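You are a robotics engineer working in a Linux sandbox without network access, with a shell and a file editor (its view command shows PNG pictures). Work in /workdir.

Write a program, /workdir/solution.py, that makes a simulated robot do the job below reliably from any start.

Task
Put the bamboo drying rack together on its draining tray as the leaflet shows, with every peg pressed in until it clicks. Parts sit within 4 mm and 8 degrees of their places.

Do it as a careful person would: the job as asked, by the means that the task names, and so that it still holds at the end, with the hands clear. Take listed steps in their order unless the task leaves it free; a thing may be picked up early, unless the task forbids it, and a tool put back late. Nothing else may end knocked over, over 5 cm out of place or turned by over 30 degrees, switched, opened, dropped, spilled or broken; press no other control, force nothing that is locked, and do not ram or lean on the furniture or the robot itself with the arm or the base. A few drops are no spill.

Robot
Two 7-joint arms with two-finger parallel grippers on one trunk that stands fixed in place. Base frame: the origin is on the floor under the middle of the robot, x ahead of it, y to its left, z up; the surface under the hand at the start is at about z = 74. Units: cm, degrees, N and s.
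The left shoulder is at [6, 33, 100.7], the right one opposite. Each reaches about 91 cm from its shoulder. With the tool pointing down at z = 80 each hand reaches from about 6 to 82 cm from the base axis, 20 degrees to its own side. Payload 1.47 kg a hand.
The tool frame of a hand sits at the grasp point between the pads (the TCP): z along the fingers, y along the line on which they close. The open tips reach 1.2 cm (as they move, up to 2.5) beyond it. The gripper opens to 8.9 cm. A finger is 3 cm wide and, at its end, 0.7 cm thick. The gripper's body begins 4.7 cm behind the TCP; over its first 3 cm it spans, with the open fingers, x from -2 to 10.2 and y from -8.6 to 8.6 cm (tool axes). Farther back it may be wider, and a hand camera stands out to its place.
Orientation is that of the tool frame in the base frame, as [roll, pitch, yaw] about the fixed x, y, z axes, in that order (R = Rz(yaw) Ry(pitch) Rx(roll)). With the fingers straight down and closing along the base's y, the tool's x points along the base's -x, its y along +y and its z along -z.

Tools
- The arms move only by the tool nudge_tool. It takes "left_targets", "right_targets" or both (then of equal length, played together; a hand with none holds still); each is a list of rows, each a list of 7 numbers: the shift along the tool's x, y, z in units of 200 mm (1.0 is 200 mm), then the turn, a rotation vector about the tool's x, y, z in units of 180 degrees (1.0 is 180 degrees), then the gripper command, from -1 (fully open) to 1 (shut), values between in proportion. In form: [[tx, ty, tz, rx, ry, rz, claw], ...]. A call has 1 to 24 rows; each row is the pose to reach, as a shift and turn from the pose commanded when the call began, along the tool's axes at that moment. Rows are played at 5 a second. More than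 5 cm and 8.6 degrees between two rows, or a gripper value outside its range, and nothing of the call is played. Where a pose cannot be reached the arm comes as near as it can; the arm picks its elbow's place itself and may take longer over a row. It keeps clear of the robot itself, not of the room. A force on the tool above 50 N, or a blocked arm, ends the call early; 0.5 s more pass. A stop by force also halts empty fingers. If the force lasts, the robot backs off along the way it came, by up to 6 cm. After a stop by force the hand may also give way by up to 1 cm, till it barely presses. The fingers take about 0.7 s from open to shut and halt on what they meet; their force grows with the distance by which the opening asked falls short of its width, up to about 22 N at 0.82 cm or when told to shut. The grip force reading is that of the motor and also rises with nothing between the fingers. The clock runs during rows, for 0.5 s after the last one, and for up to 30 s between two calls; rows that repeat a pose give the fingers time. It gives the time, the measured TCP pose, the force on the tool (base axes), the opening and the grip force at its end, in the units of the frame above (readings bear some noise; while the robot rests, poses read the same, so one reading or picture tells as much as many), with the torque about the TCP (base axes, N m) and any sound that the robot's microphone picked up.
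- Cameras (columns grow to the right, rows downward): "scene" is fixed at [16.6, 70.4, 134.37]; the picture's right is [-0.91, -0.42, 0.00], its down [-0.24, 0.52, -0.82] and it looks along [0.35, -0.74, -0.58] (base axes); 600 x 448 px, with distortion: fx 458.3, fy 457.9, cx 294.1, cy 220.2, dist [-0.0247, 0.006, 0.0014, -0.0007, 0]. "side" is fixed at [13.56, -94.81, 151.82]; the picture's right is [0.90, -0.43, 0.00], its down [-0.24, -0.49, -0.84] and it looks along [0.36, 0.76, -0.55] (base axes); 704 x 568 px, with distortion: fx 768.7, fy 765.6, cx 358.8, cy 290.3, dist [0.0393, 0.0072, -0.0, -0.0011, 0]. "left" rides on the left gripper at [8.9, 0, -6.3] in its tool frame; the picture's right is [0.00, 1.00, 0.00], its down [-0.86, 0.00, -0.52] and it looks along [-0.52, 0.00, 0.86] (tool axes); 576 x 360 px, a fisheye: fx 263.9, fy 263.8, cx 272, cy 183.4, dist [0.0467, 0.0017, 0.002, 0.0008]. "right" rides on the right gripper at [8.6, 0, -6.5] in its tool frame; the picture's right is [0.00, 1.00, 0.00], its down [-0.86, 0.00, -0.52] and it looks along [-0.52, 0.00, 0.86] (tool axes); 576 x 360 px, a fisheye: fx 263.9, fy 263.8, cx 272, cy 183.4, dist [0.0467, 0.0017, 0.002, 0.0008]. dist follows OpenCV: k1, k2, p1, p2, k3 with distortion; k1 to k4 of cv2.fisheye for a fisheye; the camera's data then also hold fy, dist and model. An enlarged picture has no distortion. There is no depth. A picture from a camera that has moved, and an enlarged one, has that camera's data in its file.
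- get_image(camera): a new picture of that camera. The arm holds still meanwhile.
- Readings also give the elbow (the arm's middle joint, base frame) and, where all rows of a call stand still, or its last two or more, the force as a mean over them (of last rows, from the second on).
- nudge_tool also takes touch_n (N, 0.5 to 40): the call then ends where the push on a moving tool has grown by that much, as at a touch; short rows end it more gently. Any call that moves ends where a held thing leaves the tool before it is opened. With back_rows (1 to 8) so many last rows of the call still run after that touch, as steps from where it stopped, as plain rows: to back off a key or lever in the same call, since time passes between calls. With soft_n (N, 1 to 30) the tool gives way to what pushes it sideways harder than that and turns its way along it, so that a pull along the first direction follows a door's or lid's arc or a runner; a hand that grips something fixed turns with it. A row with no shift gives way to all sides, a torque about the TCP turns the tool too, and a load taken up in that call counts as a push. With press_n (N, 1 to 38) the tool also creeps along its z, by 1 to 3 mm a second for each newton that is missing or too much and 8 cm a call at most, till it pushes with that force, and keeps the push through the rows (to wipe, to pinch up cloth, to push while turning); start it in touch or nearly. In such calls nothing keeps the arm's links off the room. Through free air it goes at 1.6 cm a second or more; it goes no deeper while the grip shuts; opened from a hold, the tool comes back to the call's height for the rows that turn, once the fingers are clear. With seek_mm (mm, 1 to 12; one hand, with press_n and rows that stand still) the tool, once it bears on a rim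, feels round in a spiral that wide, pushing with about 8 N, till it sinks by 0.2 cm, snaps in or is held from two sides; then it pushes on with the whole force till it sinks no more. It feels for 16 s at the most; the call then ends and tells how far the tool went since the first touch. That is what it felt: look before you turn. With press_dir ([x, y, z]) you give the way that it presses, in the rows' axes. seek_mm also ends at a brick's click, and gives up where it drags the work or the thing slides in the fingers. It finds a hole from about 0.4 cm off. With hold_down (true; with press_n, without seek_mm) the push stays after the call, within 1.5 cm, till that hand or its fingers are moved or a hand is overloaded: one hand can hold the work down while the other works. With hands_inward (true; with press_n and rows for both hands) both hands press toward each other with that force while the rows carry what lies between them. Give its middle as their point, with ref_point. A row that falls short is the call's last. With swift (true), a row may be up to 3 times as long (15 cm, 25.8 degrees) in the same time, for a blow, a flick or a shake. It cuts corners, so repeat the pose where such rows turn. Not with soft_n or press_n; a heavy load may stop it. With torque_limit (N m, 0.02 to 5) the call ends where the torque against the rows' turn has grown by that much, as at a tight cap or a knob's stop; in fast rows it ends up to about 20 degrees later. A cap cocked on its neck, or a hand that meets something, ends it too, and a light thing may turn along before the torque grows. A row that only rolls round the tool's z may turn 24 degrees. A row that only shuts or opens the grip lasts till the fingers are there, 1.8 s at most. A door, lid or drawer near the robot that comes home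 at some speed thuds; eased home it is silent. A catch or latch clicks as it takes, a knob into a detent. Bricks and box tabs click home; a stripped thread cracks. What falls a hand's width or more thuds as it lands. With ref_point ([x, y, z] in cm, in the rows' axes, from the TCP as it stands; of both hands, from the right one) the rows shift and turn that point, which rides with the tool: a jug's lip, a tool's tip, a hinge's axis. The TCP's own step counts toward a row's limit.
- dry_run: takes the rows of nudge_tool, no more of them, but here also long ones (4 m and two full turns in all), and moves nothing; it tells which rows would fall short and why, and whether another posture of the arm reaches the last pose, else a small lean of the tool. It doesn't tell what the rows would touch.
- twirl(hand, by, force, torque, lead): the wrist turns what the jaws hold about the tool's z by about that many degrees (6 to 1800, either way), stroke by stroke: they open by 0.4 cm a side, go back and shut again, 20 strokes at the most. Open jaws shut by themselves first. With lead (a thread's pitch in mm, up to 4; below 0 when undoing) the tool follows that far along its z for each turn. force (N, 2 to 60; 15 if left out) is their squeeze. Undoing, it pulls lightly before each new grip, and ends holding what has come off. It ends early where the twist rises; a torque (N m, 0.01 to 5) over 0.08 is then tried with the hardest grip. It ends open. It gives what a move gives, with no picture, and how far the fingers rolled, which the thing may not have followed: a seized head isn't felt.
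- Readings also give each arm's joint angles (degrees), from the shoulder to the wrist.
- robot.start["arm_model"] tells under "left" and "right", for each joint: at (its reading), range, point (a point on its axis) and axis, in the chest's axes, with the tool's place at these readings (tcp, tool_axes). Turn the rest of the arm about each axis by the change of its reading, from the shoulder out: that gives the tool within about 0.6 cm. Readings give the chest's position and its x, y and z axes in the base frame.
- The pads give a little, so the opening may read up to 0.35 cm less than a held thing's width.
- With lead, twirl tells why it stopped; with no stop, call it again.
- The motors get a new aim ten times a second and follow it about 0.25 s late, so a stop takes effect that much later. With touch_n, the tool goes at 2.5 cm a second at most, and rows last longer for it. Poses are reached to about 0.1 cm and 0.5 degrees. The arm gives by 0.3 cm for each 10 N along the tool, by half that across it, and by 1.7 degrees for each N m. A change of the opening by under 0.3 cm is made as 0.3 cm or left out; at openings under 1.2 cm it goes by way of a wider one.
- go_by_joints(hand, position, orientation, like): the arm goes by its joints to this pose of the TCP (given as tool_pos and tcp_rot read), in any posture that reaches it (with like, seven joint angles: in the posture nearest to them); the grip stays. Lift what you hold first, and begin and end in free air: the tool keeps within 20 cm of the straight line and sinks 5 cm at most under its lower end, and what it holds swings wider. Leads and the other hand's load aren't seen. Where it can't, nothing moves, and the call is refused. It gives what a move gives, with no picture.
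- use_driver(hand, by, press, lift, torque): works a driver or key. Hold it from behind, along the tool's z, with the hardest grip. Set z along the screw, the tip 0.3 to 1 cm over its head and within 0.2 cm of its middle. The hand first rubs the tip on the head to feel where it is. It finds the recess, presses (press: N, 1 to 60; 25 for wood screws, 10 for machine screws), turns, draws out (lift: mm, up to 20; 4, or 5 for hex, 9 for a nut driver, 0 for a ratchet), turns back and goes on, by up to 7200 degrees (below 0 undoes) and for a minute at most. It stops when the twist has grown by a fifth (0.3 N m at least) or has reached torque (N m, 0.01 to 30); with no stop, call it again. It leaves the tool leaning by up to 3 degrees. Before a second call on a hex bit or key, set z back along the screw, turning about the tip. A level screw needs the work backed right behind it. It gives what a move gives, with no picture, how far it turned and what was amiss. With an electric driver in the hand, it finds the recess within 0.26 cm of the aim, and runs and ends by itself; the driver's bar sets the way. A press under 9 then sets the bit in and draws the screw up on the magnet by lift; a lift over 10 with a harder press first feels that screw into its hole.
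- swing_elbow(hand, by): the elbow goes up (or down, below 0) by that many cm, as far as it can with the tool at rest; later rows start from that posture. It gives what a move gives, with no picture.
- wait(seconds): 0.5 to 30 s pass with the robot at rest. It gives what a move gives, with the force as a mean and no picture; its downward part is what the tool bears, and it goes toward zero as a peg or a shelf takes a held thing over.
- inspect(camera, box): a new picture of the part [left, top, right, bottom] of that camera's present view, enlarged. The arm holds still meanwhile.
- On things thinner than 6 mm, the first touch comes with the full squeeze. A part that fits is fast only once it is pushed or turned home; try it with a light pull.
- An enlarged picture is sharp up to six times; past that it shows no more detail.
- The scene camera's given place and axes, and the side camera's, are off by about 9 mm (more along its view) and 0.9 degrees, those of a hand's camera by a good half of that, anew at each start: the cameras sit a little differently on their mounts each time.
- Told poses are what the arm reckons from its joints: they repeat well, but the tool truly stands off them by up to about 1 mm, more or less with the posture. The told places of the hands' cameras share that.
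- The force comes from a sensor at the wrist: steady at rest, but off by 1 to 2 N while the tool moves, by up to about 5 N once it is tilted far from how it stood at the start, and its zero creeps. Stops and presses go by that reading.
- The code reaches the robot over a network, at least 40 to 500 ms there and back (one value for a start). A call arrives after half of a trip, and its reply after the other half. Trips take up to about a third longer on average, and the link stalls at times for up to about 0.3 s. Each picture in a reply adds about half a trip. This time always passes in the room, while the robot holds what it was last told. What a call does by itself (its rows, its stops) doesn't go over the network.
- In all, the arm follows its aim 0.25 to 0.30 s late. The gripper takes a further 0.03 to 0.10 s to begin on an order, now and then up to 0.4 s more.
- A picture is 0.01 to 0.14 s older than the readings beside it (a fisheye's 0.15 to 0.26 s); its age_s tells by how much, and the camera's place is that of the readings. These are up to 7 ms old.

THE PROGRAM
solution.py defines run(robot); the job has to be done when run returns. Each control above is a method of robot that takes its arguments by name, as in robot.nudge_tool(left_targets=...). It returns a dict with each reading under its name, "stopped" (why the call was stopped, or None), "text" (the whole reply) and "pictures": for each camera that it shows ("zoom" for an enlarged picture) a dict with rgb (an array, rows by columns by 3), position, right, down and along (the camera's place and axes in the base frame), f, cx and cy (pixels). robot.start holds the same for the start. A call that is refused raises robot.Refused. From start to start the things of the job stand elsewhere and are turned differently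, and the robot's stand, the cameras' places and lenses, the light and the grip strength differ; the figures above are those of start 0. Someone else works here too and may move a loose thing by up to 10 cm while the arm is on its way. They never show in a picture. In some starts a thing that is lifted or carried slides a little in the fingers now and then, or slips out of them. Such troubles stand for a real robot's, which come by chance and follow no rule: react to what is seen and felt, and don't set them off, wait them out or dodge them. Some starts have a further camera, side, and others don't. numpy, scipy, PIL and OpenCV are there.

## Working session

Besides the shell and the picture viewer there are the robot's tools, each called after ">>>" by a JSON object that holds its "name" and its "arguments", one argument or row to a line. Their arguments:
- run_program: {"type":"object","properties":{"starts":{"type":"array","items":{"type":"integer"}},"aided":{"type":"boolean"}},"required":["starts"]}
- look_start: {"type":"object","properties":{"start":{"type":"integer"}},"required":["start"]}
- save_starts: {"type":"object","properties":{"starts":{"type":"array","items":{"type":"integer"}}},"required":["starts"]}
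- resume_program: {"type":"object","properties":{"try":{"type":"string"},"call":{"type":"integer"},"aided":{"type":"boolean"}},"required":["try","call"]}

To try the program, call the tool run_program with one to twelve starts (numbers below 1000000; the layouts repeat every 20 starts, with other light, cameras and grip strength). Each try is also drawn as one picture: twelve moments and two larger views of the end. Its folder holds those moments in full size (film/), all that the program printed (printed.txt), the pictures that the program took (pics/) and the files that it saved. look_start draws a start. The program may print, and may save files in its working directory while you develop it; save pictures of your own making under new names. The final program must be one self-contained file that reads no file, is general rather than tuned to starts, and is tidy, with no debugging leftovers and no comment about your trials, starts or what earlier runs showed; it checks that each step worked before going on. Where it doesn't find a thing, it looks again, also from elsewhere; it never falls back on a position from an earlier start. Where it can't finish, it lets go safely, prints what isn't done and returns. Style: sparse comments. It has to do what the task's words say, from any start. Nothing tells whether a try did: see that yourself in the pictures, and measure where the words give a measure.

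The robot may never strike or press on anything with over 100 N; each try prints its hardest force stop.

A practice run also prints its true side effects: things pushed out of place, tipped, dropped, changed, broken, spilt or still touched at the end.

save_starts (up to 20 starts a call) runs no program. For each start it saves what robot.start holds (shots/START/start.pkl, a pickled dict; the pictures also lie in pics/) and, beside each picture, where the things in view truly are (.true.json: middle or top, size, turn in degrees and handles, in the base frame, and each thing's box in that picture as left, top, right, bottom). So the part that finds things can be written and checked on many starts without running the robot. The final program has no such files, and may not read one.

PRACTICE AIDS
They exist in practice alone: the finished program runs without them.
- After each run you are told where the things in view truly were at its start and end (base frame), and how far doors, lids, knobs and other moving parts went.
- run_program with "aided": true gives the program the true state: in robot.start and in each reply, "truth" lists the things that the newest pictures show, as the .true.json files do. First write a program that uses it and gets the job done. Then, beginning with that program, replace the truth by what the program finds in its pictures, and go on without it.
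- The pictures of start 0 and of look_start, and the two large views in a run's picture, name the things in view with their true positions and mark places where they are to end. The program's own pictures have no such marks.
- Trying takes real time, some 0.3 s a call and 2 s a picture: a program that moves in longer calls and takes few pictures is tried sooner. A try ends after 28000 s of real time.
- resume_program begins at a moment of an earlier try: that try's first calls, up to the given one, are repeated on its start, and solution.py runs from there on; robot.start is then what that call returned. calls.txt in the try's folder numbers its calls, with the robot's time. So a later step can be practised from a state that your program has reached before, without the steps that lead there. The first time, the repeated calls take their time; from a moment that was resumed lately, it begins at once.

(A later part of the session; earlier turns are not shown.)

```bash
cd /workdir; wc -l dev/*.py; cat dev/f_job.py
```

```text
    94 dev/a_geom.py
    56 dev/arm0.py
   260 dev/b_shapes.py
    23 dev/base0.py
   369 dev/c_vision.py
   146 dev/d_arm.py
   102 dev/dbg.py
   602 dev/e_plan.py
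   567 dev/f_job.py
    39 dev/fit0.py
    20 dev/x_survey.py
    83 dev/z_debug.py
  2361 total


# ---------------------------------------------------------------- the job

# Where to feel for a hole, in the tool's axes; along the pads a peg's place is less certain than across them.
HOPS = sorted((np.array([i + j % 2 / 2, 0.87 * j]) * 0.18 for i in range(-5, 6) for j in range(-3, 4)),
              key=lambda hop: np.hypot((hop[0] - 0.07) / 1.6, hop[1]))[:43]


def around(place, reach):
    return [(c - reach, c + reach) for c in place[:2]]


class Job:
    def __init__(self, robot):
        self.robot = robot
        self.arms = [Arm(robot, "left"), Arm(robot, "right")]
        self.scene = Scene()
        self.busy = None

    def use(self, arm):
        if self.busy not in (None, arm):
            self.busy.park()
        self.busy = arm

    def other(self, arm):
        return self.arms[arm is self.arms[0]]

    def check_load(self, arm):
        if arm.load and arm.width < 0.6:
            self.scene.lose(arm.load)
            arm.load = None
            raise Trouble("the part slipped out")

    def travel(self, arm, goal):
        """Goes to the goal, only as high as is needed to clear everything on the way."""
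        load = arm.load
        points = skins(self.scene.things, load)
        boxes = hand_boxes(arm.width if load else arm.opening)
        level = max(goal[2, 3], arm.aim[2, 3] if load else TABLE + 15)
        for z in np.arange(level, level + 20, 1.5):
            goals = [at_height(arm.aim, max(z, arm.aim[2, 3])), at_height(goal, z), goal]
            steps = [step for step in arm.route(goals[:2], 2.0) if step[2, 3] > z - 0.01]
            if all(distance_to(points, step, boxes) > 1.2
                   and not (load and distance_to(points, step @ load.offset, load.shape.boxes) < 1.2) for step in steps):
                break
        goals = [g for g, before in zip(goals, [arm.aim] + goals) if max(gap(g, before)) > 0.01] or [goal]
        arrived = arm.move(*goals, stride=2.5 if load else 4.0)
        self.check_load(arm)
        if not arrived:
            raise Trouble("the arm did not get there")

    # -------- looking

    def look_from(self, arm, eye, target, heading):
        self.use(arm)
        tool = arm.looking(eye, target, heading)
        if not arm.move(tool):
            arm.park()
            arm.move(tool)
        return arm.look()

    def first_sight(self, arm):
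        """A view that shows the tray, before it is known how this hand's camera sits on its mount."""
        for x, y, heading in ((46, 14, 25), (54, 4, 60), (50, -4, 25), (52, 22, 90)):
            arm.camera.gains = None
            view = self.look_from(arm, (x, y * arm.sign, TABLE + 35), (x + 10, (y - 4) * arm.sign, TABLE),
                                  heading * arm.sign)
            if self.scene.find_tray([view], ((40, 86), (-24, 24))):
                return view
        raise Trouble("the tray is not to be seen")

    def calibrate(self, arm):
        """Looks at the tray from all sides and learns from it how the camera sits on the hand."""
        views = [self.first_sight(arm)]
        tray = self.scene.tray
        for eye, target, heading in (((-4, 3, 34), (-4, 15, 0), 95), ((2, 10, 32), (-2, 10, 0), 165),
                                     ((-6, 29, 32), (-4, 11, 0), 255)):
            fit_mount(views, tray)
            eye, target = tray.place + np.array([eye, target]) * (1, arm.sign, 1)
            views.append(self.look_from(arm, eye, target, heading * arm.sign))
        fit_mount(views, tray)
        return views

    def survey(self):
        scene = self.scene
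        for arm in self.arms:
            arm.park()
        right, left = (self.calibrate(arm) for arm in self.arms[::-1])
        scene.find_leaflet(left + right)
        x, y, _ = scene.tray.place
        sides = [(left, ((x - 30, x + 26), (y - 20, y + 42))), (right, ((x - 30, x + 26), (y - 42, y + 20)))]
        for shape in (PEG, CUP, SHELF, RAIL, SLAT):
            for views, area in sides[::-1] if shape.round else sides:
                if scene.lacking(shape):
                    scene.find_upright(views, shape, area)
            if scene.lacking(shape):
                scene.leads[shape] = scene.tray.place
        scene.homes = [Thing(thing.shape, thing.pose) for thing in scene.parts]
        scene.locate_block()

    def observe(self, arm, earlier=()):
        """Takes a picture and brings the things near the hand up to date."""
        scene, view = self.scene, arm.look()
        self.check_load(arm)
        views = [*earlier, view]
        if np.linalg.norm(scene.tray.place - view.eye) < NEAR:
            if scene.track_rack(views):
                scene.leads.pop(TRAY, None)
            else:
                scene.leads[TRAY] = scene.tray.place
        for thing in scene.loose:
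            thing.share = scene.track(views, thing) if np.linalg.norm(thing.place - view.eye) < NEAR else None
        if arm.load:
            arm.load.share = scene.track_load(view, arm)
        return view

    def views_of(self, target):
        """Views of the target from several sides, all by one hand."""
        target = np.array([*target[:2], TABLE])
        arm = min(self.arms, key=lambda a: np.linalg.norm(a.shoulder - target) - 6 * (a is self.busy))
        points, views = skins(self.scene.things), []
        back = unit((arm.shoulder - target) * (1, 1, 0))
        for heading in heading_of(back) + np.array([0, 110, -110, 55, -55]):
            side = flat(0, 0, 0, heading)[:3, 0]
            tools = [arm.looking(target + 25 * UP - 7 * side + pull * back, target + 7 * side, heading)
                     for pull in range(0, 25, 5)]
            tools = [tool for tool in tools if strain(arm, [tool]) < 5 and clearance(points, tool, OPEN) > 2.5]
            if tools and len(views) < 4:
                self.use(arm)
                arm.opening = OPEN
                with contextlib.suppress(Trouble):
                    self.travel(arm, tools[0])
                views.append(self.observe(arm, views))
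        return views

    def seek(self, shape, target):
        """Looks for what is lacking of this shape near the target; tells whether all of it was found."""
        scene, area, views = self.scene, around(target, 17), self.views_of(target)
        if len(views) < 2:
            return False
        if shape is TRAY:
            return scene.track_rack(views) or scene.find_tray(views, area)
        scene.find_upright(views, shape, area)
        if scene.lacking(shape):
            scene.find_fallen(views, shape, area)
            scene.track_block(views)
        return not scene.lacking(shape)

    def recover(self):
        """Looks for the things that are not where they were: there first, then all over the table."""
        scene = self.scene
        for _ in range(len(KIT) + 1):
            if not scene.leads:
                break
            shape = TRAY if TRAY in scene.leads else next(iter(scene.leads))
            elsewhere = [scene.tray.place + (x, y, 0) for x in (-12, 10) for y in (-26, 0, 26)]
            lead = scene.leads[shape]
            targets = [lead] + sorted(elsewhere, key=lambda place: np.linalg.norm(place - lead))
            if not any(self.seek(shape, target) for target in targets) and shape is TRAY:
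                raise Trouble("the tray is not to be seen")
            scene.leads.pop(shape, None)
        scene.locate_block()

    # -------- taking and leaving

    def miss(self, thing, why):
        if thing in self.scene.loose:
            self.scene.lose(thing)
        raise Trouble(why)

    def take(self, thing, hold):
        """Closes the hand on the part, after a near look at it."""
        scene, arm, before = self.scene, hold.arm, thing.pose
        arm.opening = OPEN
        self.travel(arm, backed_off(hold.tool, 8))
        view = self.observe(arm)
        if thing.offset is not None:
            _, thing.pose = scene.trial([view], thing, before, (0.3, 0.3, 0.3, 1, 1, 1), reaches=WIDE)
            scene.note('observe', Thing(thing.shape, before), thing, _, 0)
        elif thing.shape is PEG and thing.share and thing in scene.parts:
            scene.right_way_up([view], thing, thing.share)
        distance, angle = gap(thing.pose, before)
        if thing not in scene.parts or distance > 1 or angle > 8:
            raise Trouble("the part is not where it was")
        tool = thing.pose @ inv(before) @ hold.tool
        arm.opening = hold.opening
        # Beside a lying peg the fingertips feel their way down to what it lies on.
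        deeper = 0.8 * (thing.shape is PEG and hold.grasp.face == 1 and thing.offset is None)
        if arm.feel(backed_off(tool, 4), raised(tool, -deeper), force=6, stride=0.5):
            if gap(arm.pose, tool)[0] > max(0.3, deeper + 0.1):
                self.miss(thing, "the fingers met something")
            if deeper:
                thing.pose = raised(thing.pose, arm.pose[2, 3] - tool[2, 3] + 0.3)
                arm.move(raised(arm.aim, 0.15))
        arm.grip(0)
        if abs(arm.width - hold.grasp.width) > 0.4:
            arm.grip(hold.opening)
            self.miss(thing, "the fingers did not close on the part")
        # The pads centre the part and square it; along them it stays where it was.
        offset = inv(hold.grasp.tool)
        offset[[0, 2], 3] = apply(inv(arm.pose), thing.place)[[0, 2]]
        return offset

    def pick(self, thing, hold):
        arm = hold.arm
        self.use(arm)
        thing.failures[arm] += 3
        thing.offset, arm.load = self.take(thing, hold), thing
        thing.origin = thing.pose
        view = self.observe(arm)
        if not thing.shape.round and self.scene.held_amiss(view, thing):
            self.release(arm, hold.opening)
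            self.miss(thing, "the part is not in the fingers as it should be")
        thing.failures[arm] -= 3

    def release(self, arm, opening, back=8):
        thing, arm.load = arm.load, None
        arm.grip(opening)
        arm.move(backed_off(arm.aim, 4), stride=2)
        arm.opening = OPEN
        arm.move(backed_off(arm.aim, back - 4), stride=1.5)
        thing.offset = None

    def hand_over(self, giver, face, goals):
        """Passes the part to the other hand, which takes it from that face."""
        scene, taker, thing = self.scene, self.other(giver), giver.load
        x, y, _ = scene.tray.place
        plan = plan_handover(giver, taker, face, goals, scene.things, (x - 16, y / 2))
        if plan is None:
            raise Trouble("the part can't be handed over")
        tool, hold = plan
        variant = inv(tool @ thing.offset) @ hold.pose
        self.travel(giver, tool)
        self.observe(giver)
        thing.pose = hold.pose = thing.pose @ variant
        scene.obstacles[Hand] = Thing(Hand(giver.width), giver.pose)
        try:
            offset = self.take(thing, hold)
        except Trouble:
            taker.grip(hold.opening)
            taker.move(backed_off(taker.aim, 8))
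            taker.park()
            raise
        finally:
            del scene.obstacles[Hand]
        self.release(giver, giver.width + 2)
        giver.park()
        thing.offset, taker.load, self.busy = offset, thing, taker
        self.observe(taker)
        return taker

    def turn_up(self, arm, face, goals):
        """Passes a part that is held from that face from hand to hand; gives the arm that holds it from the top."""
        thing = arm.load
        if face == 0:
            return arm
        if face == 2:
            return self.hand_over(self.hand_over(arm, 1, goals), 0, goals)
        arm = self.hand_over(arm, 0, goals)
        if thing.shape is CUP:  # which end is the open one shows only when it stands upright
            self.travel(arm, raised(swung(thing.pose, UP, thing.place), 3) @ inv(thing.offset))
            self.observe(arm)
            if thing.share < 0.5:
                thing.offset = thing.offset @ face_turn(CUP, 2)
                return self.turn_up(arm, 2, goals)
        return arm

    def hold_at(self, arm, poses):
        """The best way for the loaded hand to bring its part to one of these poses."""
        grasp = Grasp(inv(arm.load.offset), 0, arm.width + 0.1)
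        return best_hold(arm, grasp, poses, skins(self.scene.things, arm.load))

    def set_down(self, arm):
        """Puts the part where one like it lay, or else lowers it where it is."""
        scene, thing = self.scene, arm.load
        spots = [Thing(thing.shape, thing.origin)] + [home for home in scene.homes if home.shape is thing.shape]
        free = [spot.pose for spot in spots if not any(overlap(spot, t) for t in scene.things if t is not thing)]
        hold = self.hold_at(arm, [variant for pose in free for variant in place_poses(thing.shape, pose)])
        tool = raised(arm.aim, TABLE - lowest(thing.pose, thing.shape.boxes))
        if hold:
            self.travel(arm, raised(hold.tool, 2.5))
            tool = hold.tool
        arm.feel(raised(tool, -0.3), force=4, stride=0.3)
        self.check_load(arm)
        self.release(arm, hold.opening if hold else arm.width + 1)
        thing.pose = laid_flat(thing.shape, thing.pose)
        self.observe(arm)

    # -------- seating

    def seat_bar(self, arm, tool, depth):
        """Lowers a bar into its place, rubbing it to and fro where it lands on an edge."""
        axis, last, part = 0, np.inf, tool @ arm.load.offset
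        # One that stays half in is let go and judged by sight: if it is wedged, lifting it would lift its bearers too.
        for span, leeway in ((0.4, 0.12), (0.4, 0.12), (0.45, 0.27), (0.6, 0.27), (0.6, 0.27), (None, 0.7)):
            arm.feel(raised(tool, -0.5), force=5, stride=0.15)
            self.check_load(arm)
            short = arm.pose[2, 3] - tool[2, 3]
            self.scene.note('short', short)
            if short < leeway or short > depth + 0.5 or span is None:
                return short < leeway
            axis, last = int(short > 0.6) if short < last - 0.15 else 1 - axis, short
            sweep = span * np.sin(np.linspace(0, 2 * np.pi, 21))
            arm.play([shifted(tool, step * part[:3, axis] + (short - 0.3) * UP) for step in sweep], touch_n=15)

    def seat_cup(self, arm, tool, depth):
        for last in (False, True):
            arm.feel(at_height(arm.aim, tool[2, 3] - 0.6), force=4, stride=0.4)
            self.check_load(arm)
            self.scene.note('short', arm.pose[2, 3] - tool[2, 3])
            inside = arm.pose[2, 3] - tool[2, 3] < depth - 1.2
            if inside or last:
                return inside
            arm.feel_round()

    def press(self, arm, spot, limit):
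        """Presses down till a peg clicks or stands firm against this force; tells whether it bore the push."""
        top, bears = arm.pose[2, 3], True
        for _ in range(16):
            # Under load the arm sags sideways, which would cant the peg; a held peg shows where its hole is.
            aside = spot[:2, 3] - arm.pose[:2, 3]
            if arm.load:
                aside += np.clip(arm.push[:2] / 12 - aside, -0.3, 0.3)
            before, down = arm.pose[2, 3], 0.45 if np.linalg.norm(aside) < 0.25 else 0.15
            arm.play([shifted(arm.aim, [*aside, -down])] * 2)
            self.check_load(arm)
            sunk = top - arm.pose[2, 3]
            bears = sunk < 0.45 or arm.push[2] > 2.5
            firm = arm.push[2] > limit and before - arm.pose[2, 3] < 0.2 * down
            if arm.clicked or firm or not bears or sunk > TENON + 0.3:
                break
        self.scene.note('pressed', arm.clicked, top - arm.pose[2, 3], arm.push, arm.pose[:2, 3] - spot[:2, 3])
        arm.move(arm.pose)
        return bears

    def press_in(self, arm, spot, tool):
        """Presses on a peg that seems to have found its hole; tells whether it went in."""
        level = arm.pose[2, 3]
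        for over, limit in ((spot, 11), (tool, 15), (tool, 15)):
            bears = self.press(arm, over, limit)
            sunk = level - arm.pose[2, 3]
            if arm.clicked or not bears or not 0.14 < sunk < TENON:
                break
        self.scene.note('ended', (arm.pose[:3, 3] - tool[:3, 3]) @ flat(0, 0, 0, yaw_of(tool))[:3, :2], arm.push, yaw_of(tool))
        if sunk > TENON and not arm.clicked:
            raise Trouble("the peg gives way in the fingers")
        return arm.clicked or (bears and sunk > 0.2)

    def seat_peg(self, arm, tool, depth):
        """Touches down here and there till the peg finds its hole, and presses it in; tells whether it is in."""
        arm.clicked, arm.idle_force = False, arm.force
        axes, rim = flat(0, 0, 0, yaw_of(tool))[:3, :2], tool[2, 3] + depth
        spots, levels, passed, misses = [shifted(tool, axes @ hop) for hop in HOPS], [], None, 0
        while spots:  # dragged over the wood or pressed on it, the peg would pivot between the pads
            spot = spots.pop(0)
            if levels:
                rim = max(levels[-3:])
                clear = max(rim, tool[2, 3] + depth) + 0.45
                arm.move(at_height(arm.aim, clear), at_height(spot, clear), stride=0.5)
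            touched = arm.feel(raised(spot, -0.5), force=3.5, stride=0.25)
            self.check_load(arm)
            level = arm.pose[2, 3]
            self.scene.note('short', level - tool[2, 3], (spot[:3, 3] - tool[:3, 3]) @ axes, (arm.pose[:3, 3] - tool[:3, 3]) @ axes)
            if passed is not None and 0.13 < level - levels[-1] < 0.6:  # so the last touch was in the hole
                spots.insert(0, passed)
            levels.append(level)
            passed = spot
            if touched and 0.085 < rim - level < 0.6:
                if self.press_in(arm, spot, tool):
                    return True
                passed, misses = None, misses + 1
                if misses == 4:
                    raise Trouble("the peg stands askew in the fingers")
        return False

    def press_top(self, arm, peg, slot):
        """Presses a peg that stands in its hole home with the shut fingertips."""
        top, seated_top = (apply(pose, UP * PEG.size[2] / 2) for pose in (peg.pose, self.scene.goal(slot)))
        hold = plan_poke([arm] if arm else self.arms, spins(frame(top)), skins(self.scene.things, peg))
        if hold is None:
            raise Trouble("no hand reaches the peg's top")
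        arm, home, firm = hold.arm, shifted(hold.tool, seated_top - top), False
        self.use(arm)
        arm.grip(0)
        self.travel(arm, raised(hold.tool, 3))
        arm.clicked, arm.idle_force = False, arm.force
        if arm.feel(raised(hold.tool, -1), force=3.5, stride=0.25):
            firm = self.press(arm, home, 30) and abs(arm.pose[2, 3] - home[2, 3]) < 0.2
        arm.move(raised(arm.aim, 2.5))
        arm.opening = OPEN
        arm.move(backed_off(arm.aim, 3), stride=1)
        if not arm.clicked and not firm:
            self.miss(peg, "the peg did not go home")

    def place(self, arm, slot):
        scene, thing = self.scene, arm.load
        hover = slot.depth + (7 if thing.shape is RAIL else 2)
        seat = {PEG: self.seat_peg, CUP: self.seat_cup}.get(thing.shape, self.seat_bar)
        for _ in range(4):
            goal = scene.goal(slot)
            hold = self.hold_at(arm, place_poses(thing.shape, goal))
            if hold is None:
                raise Trouble("this hand can't bring the part to its place")
            self.travel(arm, raised(hold.tool, hover))
            view = self.observe(arm)
            if TRAY in scene.leads:
                raise Trouble("the tray is not where it was")
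            tool = scene.goal(slot, view) @ inv(goal) @ hold.pose @ inv(thing.offset)
            distance, angle = gap(tool, hold.tool)
            if distance > 1 or angle > 4:
                continue
            arm.move(raised(tool, slot.depth + 0.8), stride=2)
            if seat(arm, tool, slot.depth):
                break
            arm.move(at_height(arm.pose, tool[2, 3] + slot.depth + 1.5), stride=1)
        else:
            raise Trouble("the part does not go in")
        self.release(arm, hold.opening, 12 if thing.shape is RAIL else 8)
        if thing.shape is PEG:
            if not arm.clicked:
                thing.pose = raised(goal, 0.4)
                self.press_top(arm, thing, slot)
            return scene.seat(slot, thing)
        view = arm.look()
        scene.track_rack([view])
        scene.verify([view], slot, thing)
        if thing in scene.loose:  # one picture tells little about height
            views = self.views_of(thing.place)
            if thing in scene.loose:
                scene.verify(views, slot, thing)
        if not slot.thing:
            raise Trouble("the part does not sit right")

    def drag(self, thing, hold, by):
        """Shifts a lying thing over the table with the shut fingertips."""
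        scene, arm, before = self.scene, hold.arm, thing.pose
        self.use(arm)
        arm.opening = OPEN
        self.travel(arm, backed_off(hold.tool, 8))
        scene.track_block([self.observe(arm)])
        if not thing.share or thing not in scene.things:
            raise Trouble("the thing is not where it was")
        tool, pushed = thing.pose @ inv(before) @ hold.tool, is_pushed(thing, by)
        arm.grip(0)
        touched = arm.feel(backed_off(tool, 3), raised(tool, 0 if pushed else -0.5), force=4, stride=0.3)
        if touched == pushed or arm.pose[2, 3] > tool[2, 3] + 1:
            self.miss(thing, "the fingers did not find the thing")
        start = arm.pose
        if pushed:
            arm.feel(shifted(start, by), force=8, stride=0.5)
        else:
            arm.wipe(by)
        moved = (arm.pose - start)[:3, 3] * (1, 1, 0)
        thing.pose = shifted(thing.pose, moved - 0.4 * unit(by))
        arm.move(backed_off(shifted(arm.aim, -0.3 * pushed * unit(by)), 4), stride=1)
        arm.opening = OPEN
        arm.move(backed_off(arm.aim, 4), stride=1.5)
        scene.track_block([self.observe(arm)])

    def bring_within_reach(self, shelf, goals):
        """Draws a shelf that lies too far out toward the robot."""
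        scene = self.scene
        way = min(((arm.shoulder - shelf.place) * (1, 1, 0) for arm in self.arms), key=np.linalg.norm)
        if np.linalg.norm(way) > 70 and not plan_pick(self.arms, shelf, goals, scene.things, 8):
            by = 6 * unit(way)
            if hold := plan_drag(self.arms, shelf, by, scene.things):
                self.drag(shelf, hold, by)
                self.recover()

    def make_room(self, parts):
        """Shifts one of these parts, or the block beside it, to give the fingers room; tells whether it did."""
        scene, block, ways = self.scene, self.scene.obstacles.get(BLOCK), []
        for thing in parts:
            if thing.place[2] < TABLE + 2.5 and lowest(thing.pose, thing.shape.boxes) < TABLE + 0.25:
                ways += ways_clear(thing, scene.things, scene.homes)
                ways += ways_aside(block, thing, scene.things) if block else []
        best = (0, None)
        for worth, thing, by in sorted(ways, key=lambda way: -way[0]):
            if worth > best[0] and (hold := plan_drag(self.arms, thing, by, scene.things)):
                best = best_of([best, (worth / (1 + hold.cost / 10), (thing, hold, by))])
        if best[1]:
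            self.drag(*best[1])
        return bool(best[1])

    def choose(self, slot, goals):
        """The part that is best taken for the slot, and the hold on it; one that lies in the slot comes first."""
        scene, best = self.scene, None
        parts = [thing for thing in scene.loose if thing.shape is slot.shape]
        parts = [thing for thing in parts if overlap(thing, Thing(slot.shape, goals[0][0]))] or parts
        for thing in sorted(parts, key=lambda thing: -thing.pose[2, 2]):
            hold = plan_pick(self.arms, thing, goals, scene.things, best[1].cost if best else 60)
            best = (thing, hold) if hold else best
        cramped = best is None or (slot.shape.round and best[1].cost > 9 and slot.tries < 5)
        if cramped and self.make_room(parts):
            slot.tries -= 0.5
            raise Trouble("room had to be made first")
        if best:
            return best
        scene.leads[slot.shape] = scene.tray.place
        slot.tries += 2
        for thing in parts:
            scene.lose(thing)
        raise Trouble("no part for it can be gripped as it lies")

    def fill(self, slot):
        self.recover()
        goal = self.scene.goal(slot)
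        goals = place_poses(slot.shape, goal)
        for thing in self.scene.loose if slot.shape is PEG else ():
            if thing.shape is PEG and gap(thing.pose, goal)[0] < 1.2 and thing.pose[2, 2] > 0.96:
                self.press_top(None, thing, slot)
                return self.scene.seat(slot, thing)
        for thing in self.scene.loose if slot.shape is SHELF else ():
            if thing.shape is SHELF:
                self.bring_within_reach(thing, goals)
        thing, hold = self.choose(slot, goals)
        self.pick(thing, hold)
        self.place(self.turn_up(hold.arm, hold.grasp.face, goals), slot)

    def withdraw(self):
        """After a step that failed: the hand is emptied and drawn back."""
        arm = self.busy
        if arm is None:
            return
        for _ in range(2):
            with contextlib.suppress(Trouble):
                if arm.load:
                    self.set_down(arm)
        if arm.load:
            self.release(arm, arm.width + 1)
        height = arm.aim[2, 3] - TABLE
        if height < 14:
            arm.move(backed_off(arm.aim, min(6, 14 - height)), stride=2)

    def check_rack(self):
        """Looks the rack over; a part that does not sit in its place counts as loose or lost again."""
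        views = self.views_of(self.scene.tray.place)
        for slot in self.scene.slots:
            thing, slot.thing = slot.thing, None
            if thing:
                self.scene.verify(views, slot, thing)

    def assemble(self):
        while slot := self.scene.next_slot():
            slot.tries += 1
            try:
                self.fill(slot)
            except Trouble:
                self.withdraw()
            if not self.scene.next_slot():
                self.check_rack()


def run(robot):
    job = Job(robot)
    try:
        job.survey()
        job.assemble()
    except Exception as trouble:
        print("Stopped:", trouble)
    finally:
        with contextlib.suppress(Trouble):
            job.withdraw()
            job.use(None)
    undone = [slot.name for slot in job.scene.slots if not slot.thing]
    print("Not done: " + ", ".join(undone) if undone else "The rack is assembled.")
```

```bash
cd /workdir; cat dev/c_vision.py
```

```text
# ---------------------------------------------------------------- seeing

TABLE_COLOUR = np.array([140, 120, 98], np.float32)


def sample(image, uv):
    pts = np.ascontiguousarray(uv.reshape(-1, 2), np.float32)
    pad = -len(pts) % 1024
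    grid = np.vstack([pts, np.zeros((pad, 2), np.float32)]).reshape(-1, 1024, 2)
    if not len(grid):
        return np.zeros(uv.shape[:-1] + image.shape[2:], np.float32)
    values = cv2.remap(image, grid, None, cv2.INTER_LINEAR, borderMode=cv2.BORDER_REPLICATE)
    return values.reshape(-1, *image.shape[2:])[:len(pts)].reshape(uv.shape[:-1] + image.shape[2:])


def hidden(eye, points, pose, boxes, grow, depth=1):
    """Which points lie behind one of the boxes, seen from the eye; with a greater depth, also before them."""
    back = inv(pose)
    origin = apply(back, eye)
    ray = apply(back, points) - origin
    ray = np.where(np.abs(ray) < 1e-9, 1e-9, ray)[:, None]
    a, b = (boxes[:, 0] - grow - origin) / ray, (boxes[:, 1] + grow - origin) / ray
    enter, leave = np.minimum(a, b).max(2), np.maximum(a, b).min(2)
    return ((enter < leave) & (enter < depth) & (leave > 0)).any(1)


class Camera:
    """What is learnt about one hand's camera: how it sits on its mount, and its colour balance."""

    def __init__(self):
        self.error = np.eye(4)
        self.gains = None


class View:
    def __init__(self, picture, camera, tool, width):
        self.camera, self.tool, self.lens = camera, tool, picture
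        self.told = camera_pose(picture)
        self.slack = np.eye(4)
        self.fingers = finger_boxes(width)
        rgb = cv2.GaussianBlur(np.asarray(picture["rgb"], np.float32), (0, 0), 0.7)
        h, w, _ = rgb.shape
        x, y = np.meshgrid(np.arange(w), np.arange(h))
        usable = (x > 3) & (y > 3) & (x < w - 4) & (y < h - 4)
        usable &= np.hypot(x - picture["cx"], y - picture["cy"]) < 1.1 * picture["f"]
        self.usable = usable.astype(np.float32)
        if camera.gains is None:
            camera.gains = TABLE_COLOUR / self.table_colour(rgb)
        r, g, b = np.moveaxis(rgb * camera.gains, 2, 0)
        self.channels = np.dstack([r + g - 1.3 * b, 2 * (b - r), 1.5 * b, 2.5 * (g - 1.22 * b)])

    @property
    def pose(self):
        return self.told @ self.camera.error @ self.slack

    @property
    def eye(self):
        return self.pose[:3, 3]

    def project(self, points):
        pose, lens = self.pose, self.lens
        d = (points - pose[:3, 3]) @ pose[:3, :3]
        r = np.hypot(d[..., 0], d[..., 1]) + 1e-9
        angle = np.minimum(np.arctan2(r, d[..., 2]), 1.5)
        a2, k = angle * angle, lens["dist"]
        scale = angle * (1 + a2 * (k[0] + a2 * (k[1] + a2 * (k[2] + a2 * k[3])))) / r
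        return np.stack([lens["cx"] + lens["f"] * scale * d[..., 0], lens["cy"] + lens["fy"] * scale * d[..., 1]], -1)

    def free(self, things=()):
        """The part of the picture that neither the fingers nor these things take up."""
        mask = self.usable.copy()
        solids = [(t.pose, t.shape.boxes) for t in things if t.shape.hides]
        for pose, boxes in [(self.tool, self.fingers)] + solids:
            for one in boxes + [[-0.15], [0.15]]:
                for piece in pieces(one, 4.0):
                    uv = self.project(apply(pose, piece))
                    cv2.fillConvexPoly(mask, cv2.convexHull(uv.round().astype(np.int32)), 0)
        return mask

    def sees(self, points, things):
        seen = sample(self.usable, self.project(points)) > 0.99
        seen &= ~hidden(self.eye, points, self.tool, self.fingers, 0.08)
        for thing in things:
            seen[seen] = ~hidden(self.eye, points[seen], thing.pose, thing.shape.boxes, -0.03)
        return seen

    def likeness(self, uv, shape):
        """From 0 to 1, how much these pixels have the shape's colour."""
        _, cool, white, yellow = np.moveaxis(sample(self.channels, uv), -1, 0)
        if shape is TRAY:
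            return np.clip((cool + 45) / 20, 0, 1) * (white < 280)
        if shape is CUP:
            return np.clip((white - 130) / 40, 0, 1)
        return np.clip((yellow - 14) / 16, 0, 1)

    def table_colour(self, rgb):
        x, y = np.meshgrid(np.arange(42, 80.0), np.arange(-25, 40.0))
        uv = self.project(np.stack([x, y, 0 * x + TABLE], -1))
        colours = sample(rgb, uv)[sample(self.free(), uv) > 0.99]
        colours = colours[colours.max(1) > 40]
        warm = np.log((colours[:, 0] + 12) / (colours[:, 2] + 12))
        # The table is the commonest of the warm colours; the tray is bluer, floor and bamboo are yellower.
        levels = np.arange(0.1, 0.7, 0.01)
        votes = [np.sum(np.abs(warm - v) < 0.04) for v in levels]
        return np.median(colours[np.abs(warm - levels[np.argmax(votes)]) < 0.05], 0)


def camera_pose(picture):
    u, _, vt = np.linalg.svd(np.c_[picture["right"], picture["down"], picture["along"]])
    pose = frame(picture["position"])
    pose[:3, :3] = u @ vt
    return pose


def pieces(one, length):
    """The corners of a box, cut into pieces short enough to stay straight in a fisheye's picture."""
    cuts = [np.linspace(a, b, int(np.ceil((b - a) / length)) + 1) for a, b in one.T]
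    return [list(itertools.product(*spans)) for spans in itertools.product(*(zip(c, c[1:]) for c in cuts))]


def facing(poses, eye):
    """Poses of a round thing, turned about its axis so that x points at the eye."""
    out = poses.copy()
    z = poses[..., :3, 2]
    y = unit(np.cross(z, eye - poses[..., :3, 3] + (1e-4, 0, 0)))
    out[..., :3, 0], out[..., :3, 1] = np.cross(y, z), y
    return out


def visible_edges(view, thing, others):
    """The thing's edges that should show, in the base frame: points, tangents, ways out, channels."""
    pose = facing(thing.pose, view.eye) if thing.shape.round else thing.pose
    e = thing.shape.outline(pose, view.eye)
    points, tangents, outs = apply(pose, e["point"]), e["tangent"] @ pose[:3, :3].T, e["out"] @ pose[:3, :3].T
    others = [t for t in others if t is not thing]
    seen = view.sees(points + 0.1 * outs, others) & view.sees(points, others + [thing] * (not thing.shape.round))
    rim = e["channel"] == YELLOW
    for other in others + [thing]:
        if other.shape.bamboo:  # bamboo has no silhouette before bamboo
            test = seen & rim
            beside = points[test] + 0.12 * outs[test] * (1 if other is thing else 2)
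            seen[test] = ~hidden(view.eye, beside, other.pose, other.shape.boxes, 0, depth=9)
    return points[seen], tangents[seen], outs[seen], e["channel"][seen]


def match_edges(view, thing, others, reach):
    """For each visible edge point: the point, its normal in the picture, its channel, its offset and its strength."""
    points, tangents, outs, channel = visible_edges(view, thing, others)
    uv = view.project(points)
    along = unit(view.project(points + 0.01 * tangents) - uv)
    normals = np.c_[along[:, 1], -along[:, 0]]
    normals *= np.sign(((view.project(points + 0.01 * outs) - uv) * normals).sum(1))[:, None]
    steps = np.arange(-reach - 1.5, reach + 1.6, 0.5)
    line = uv[:, None] + steps[:, None] * normals[:, None]
    rows = np.arange(len(points))
    profile = sum(sample(view.channels, line + k * along[:, None])[rows, :, channel] for k in (-1, 0, 1)) / 3
    slope, steps = profile[:, :-4] - profile[:, 4:], steps[2:-2]
    inner = slope[:, 1:-1]
    peaks = np.where((inner >= slope[:, :-2]) & (inner >= slope[:, 2:]), inner, 0)
    best = (peaks * np.exp(-0.5 * (steps[1:-1] / reach) ** 2)).argmax(1) + 1
    a, b, c = slope[rows, best - 1], slope[rows, best], slope[rows, best + 1]
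    offsets = steps[best] + 0.25 * np.clip((a - c) / np.minimum(a - 2 * b + c, -1e-6), -1, 1)
    return points, normals, channel, offsets, np.clip((peaks[rows, best - 1] - 6) / 20, 0, 1)


def motion_rows(view, points, normals, origin, axes):
    """Pixels along the normals for each cm of shift along, and each degree of turn about, the axes."""
    uv = view.project(points)
    pull = np.stack([((view.project(points + 1e-3 * e) - uv) * normals).sum(1) * 1e3 for e in np.eye(3)], 1)
    return np.c_[pull @ axes, np.radians(np.cross(points - origin, pull) @ axes)]


def motion(step, origin, axes):
    """The move that shifts along the axes and turns about them at the origin."""
    move = frame(rotvec=axes @ step[3:])
    move[:3, 3] = origin - move[:3, :3] @ origin + axes @ step[:3]
    return move


RESTING = (1, 1, 0.03, 0.05, 0.05, 5)
LOOSE = (1, 1, 1, 5, 5, 5)
PIXEL_NOISE = np.array([0.8, 0.8, 0.8, 1.5])  # by channel


def fit(views, things, others=(), sigma=RESTING, axes=np.eye(3), reaches=(4, 3, 2, 1.5), errors=()):
    """Moves the things as one till their edges lie on those in the views.

    Errors of the cameras' poses are fitted along; each is a transform, its freedom, and the views that it bears on.
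    """
    others = list(things) + [t for t in others if t not in things]
    prior = np.concatenate([sigma] + [freedom for _, freedom, _ in errors]) ** -2.0
    origin, moved = things[0].place, np.zeros(6)
    for reach in reaches:
        blocks, offsets, weights = [], [], []
        for view, thing in itertools.product(views, things):
            points, normals, channel, off, weight = match_edges(view, thing, others, reach)
            rows = [motion_rows(view, points, normals, origin, axes)]
            if errors:
                own = -motion_rows(view, points, normals, view.eye, view.pose[:3, :3])
                rows += [own * (view in where) for _, _, where in errors]
            blocks.append(np.hstack(rows))
            offsets.append(off)
            weights.append(weight / PIXEL_NOISE[channel] ** 2)
        J, r, w = np.vstack(blocks), np.concatenate(offsets), np.concatenate(weights)
        state = np.concatenate([moved] + [np.r_[T[:3, 3], rotvec_of(T)] for T, _, _ in errors])
        step = np.zeros(len(prior))
        for width in (1.0, 0.5, 0.3, 0.3):
            Jw = J.T * (w / (1 + ((r - J @ step) / (width * reach)) ** 2) ** 2)
            step = np.linalg.solve(Jw @ J + np.diag(prior), Jw @ r - prior * state)
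        moved = moved + step[:6]
        move = motion(step[:6], origin, axes)
        origin = apply(move, origin)
        for thing in things:
            pose = move @ thing.pose
            thing.pose = swung(thing.pose, pose[:3, 2], pose[:3, 3]) if thing.shape.round else pose
        for (T, _, _), change in zip(errors, step[6:].reshape(-1, 2, 3)):
            T[:] = T @ frame(*change)


def fit_mount(views, tray):
    """Learns from its views of the tray how a camera sits on its mount."""
    errors = [(views[0].camera.error, [1] * 6, views)] + [(view.slack, [0.03] * 3 + [0.04] * 3, [view]) for view in views]
    fit(views, [tray], reaches=(12, 9, 6, 4, 3, 2, 1.5, 1.5), errors=errors)


def support(views, thing, others=()):
    """How well the pictures bear a thing out: the share of its edges found in place, and their number."""
    found = total = 0
    for view in views:
        points, _, _, offsets, weights = match_edges(view, thing, others, 2)
        slack = np.maximum(1.2, 0.07 * view.lens["f"] / np.linalg.norm(points - view.eye, axis=1))
        found += np.sum(np.minimum(2 * weights, 1) * (np.abs(offsets) < slack))
        total += len(points)
    return found / max(total, 1), total


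def contrast(views, shape, poses, margin, others=()):
    """For many poses at once: how much the inside stands out along the outline."""
    total, count = np.zeros(len(poses)), np.zeros(len(poses))
    edges = shape.edges[shape.edges["channel"] == COOL] if shape is TRAY else shape.edges
    edges = edges[np.random.default_rng(0).permutation(len(edges))[:70 if shape is TRAY else 400]]
    inward = min(margin, 0.15) if shape is CUP else margin
    for view in views:
        free, eye = view.free(others), view.eye
        for first in range(0, len(poses), 2000):
            part = slice(first, first + 2000)
            turned = facing(poses[part], eye) if shape.round else poses[part]
            turns, places = turned[:, :3, :3], turned[:, :3, 3]
            k, n = np.nonzero(shape.shown(edges, np.einsum("kij,ki->kj", turns, eye - places), turns[:, 2]))
            points, outs = ((turns @ edges[name].T)[k, :, n] for name in ("point", "out"))
            inner, outer = (view.project(places[k] + points + d * outs) for d in (-inward, margin))
            step = (sample(view.channels, inner) - sample(view.channels, outer))[np.arange(len(n)), edges["channel"][n]]
            ok = (sample(free, inner) > 0.99) & (sample(free, outer) > 0.99)
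            total[part] += np.bincount(k, np.tanh(step / 45) * ok, len(turns))
            count[part] += np.bincount(k, ok, len(turns))
    return total / (count + 15)


class Hull:
    """A grid over a box of space: where the views allow a thing of the shape's colour, and where they ask for one."""

    def __init__(self, views, shape, room, known):
        self.step, self.origin = 0.8 if shape is TRAY else 0.3, room[0]
        axes = [np.arange(a, b + 1e-6, self.step) for a, b in room.T]
        self.points = np.stack(np.meshgrid(*axes, indexing="ij"), -1)
        votes = []
        for view in views:
            uv = view.project(self.points)
            votes.append(np.where(sample(view.free(known), uv) > 0.99, view.likeness(uv, shape), 2))
        votes = np.sort(votes + [np.full(self.points.shape[:3], 2)], 0)
        shown = (votes < 2).sum(0)
        # Of four views or more, one may have something else in front.
        self.miss = np.where(shown > 0, 1 - np.minimum(np.where(shown > 3, votes[1], votes[0]), 1), 0.3)
        if shape is not TRAY:  # the floor has the bamboo's colour, but all over
            width = int(9 / self.step)
            self.miss[uniform_filter(((self.miss < 0.5) & (shown > 0)) * 1.0, (width, width, 1)) > 0.75] = 1

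    def miss_at(self, points):
        index = np.round((points - self.origin) / self.step).astype(int)
        return self.miss[tuple(np.clip(index, 0, np.array(self.miss.shape) - 1).T)]

    def within(self, poses, points):
        """Those of the poses that keep nearly all these points within the hull."""
        return poses[sum(self.miss_at(poses[:, :3, :3] @ point + poses[:, :3, 3]) for point in points) < 2]

    def fill(self, shape, turns):
        """The poses with these turns at which the shape lies within the hull."""
        anchors, out = self.points[self.miss < 0.5], []
        for turn in turns:
            spots = anchors - apply(turn, shape.core[0])
            misses = np.zeros(len(spots))
            for i, point in enumerate(apply(turn, shape.core)):
                misses += self.miss_at(spots + point)
                keep = misses < 0.7 + 0.1 * i
                spots, misses = spots[keep], misses[keep]
            out.append(poses_at(spots, turn))
        return np.concatenate(out)


def poses_at(spots, turn):
    poses = np.tile(turn, (len(spots), 1, 1))
    poses[:, :3, 3] = spots
    return poses


def best_apart(poses, scores, shape, count):
    """The best poses that are not next to a better one."""
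    found = []
    while len(found) < count and len(poses) and scores.max() > 0.2:
        best = poses[scores.argmax()]
        found.append(best)
        apart = np.linalg.norm(poses[:, :3, 3] - best[:3, 3], axis=1) > 1.5
        axes = [2] if shape.round else [0, 1, 2]
        apart |= (poses[:, :3, axes] * best[:3, axes]).sum(1).min(1) < 0.95
        poses, scores = poses[apart], scores[apart]
    return found


def search_upright(views, shape, area, level, count, known=()):
    """Likely poses, best first, of a shape that stands upright at this level within the area."""
    z = level + (0 if shape is TRAY else shape.size[2] / 2)
    reach = shape.size[2] / 2 if shape is PEG else 0
    hull = Hull(views, shape, box(*area, (z - reach, z + reach)), known)
    if shape is CUP:
        poses = poses_at(hull.points.reshape(-1, 3), np.eye(4))
    else:
        poses = hull.fill(shape, [flat(0, 0, 0, yaw) for yaw in range(0, 1 if shape.round else shape.period, 3)])
        poses = poses[np.abs(poses[:, 2, 3] - z) < hull.step / 2]
        poses[:, 2, 3] = z
    return best_apart(poses, contrast(views, shape, poses, 0.7 if shape is TRAY else 0.35, known), shape, count)


def search_fallen(views, shape, area, count, known):
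    """Likely poses, best first, of a part that lies in any way within the area."""
    hull = Hull(views, shape, box(*area, (TABLE + 0.6, TABLE + 9)), known)
    step = 80 / shape.size.max()
    along_x = frame(rotvec=(0, 90 * shape.round, 0))
    lines = hull.fill(shape, [flat(0, 0, 0, yaw) @ frame(rotvec=(0, pitch, 0)) @ along_x
                              for pitch in np.arange(0, 90 if shape.round else 35, step)
                              for yaw in np.arange(0, 360, step / np.cos(np.radians(pitch)))])
    if shape.round:
        ways = [np.eye(4), frame(rotvec=(180, 0, 0))]
    else:
        rolls = np.arange(0, 360, 90 / round(shape.size[1:].max() / 1.4))
        ways = [flat(0, 0, 0, yaw) @ frame(rotvec=(roll, 0, 0)) for yaw in range(0, shape.period, 180) for roll in rolls]
    shuffled = np.random.default_rng(0).permutation
    lines = shuffled(lines)[:40000]
    poses = np.concatenate([lines @ way for way in ways])
    if not shape.round:
        corners = np.array(list(itertools.product((-0.9, 0.9), (-1, 1), (-1, 1))))
        poses = hull.within(poses, corners * (shape.size / 2 - 0.55))
    poses = shuffled(poses)[:40000]
    return best_apart(poses, contrast(views, shape, poses, 0.35, known), shape, count)


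def slide_in(views, thing, others, spans, axes=np.eye(3), origin=None, margin=0.2):
    """Tries the thing on a grid of shifts and turns (span and step for each of six) and leaves it at the best."""
    ranges = [np.arange(-span, span + 1e-6, step) if span else [0] for span, step in spans]
    steps = np.array(list(itertools.product(*ranges)))
    origin = thing.place if origin is None else origin
    turns = Rotation.from_rotvec(steps[:, 3:] @ axes.T, degrees=True).as_matrix()
    poses = np.tile(np.eye(4), (len(steps), 1, 1))
    poses[:, :3, :3] = turns @ thing.pose[:3, :3]
    poses[:, :3, 3] = turns @ (thing.place - origin) + origin + steps[:, :3] @ axes.T
    scores = contrast(views, thing.shape, poses, margin, [t for t in others if t is not thing])
    scores -= 0.02 * np.sum((steps / [max(span, 1e-6) for span, _ in spans]) ** 2, 1)
    thing.pose = poses[scores.argmax()]
```

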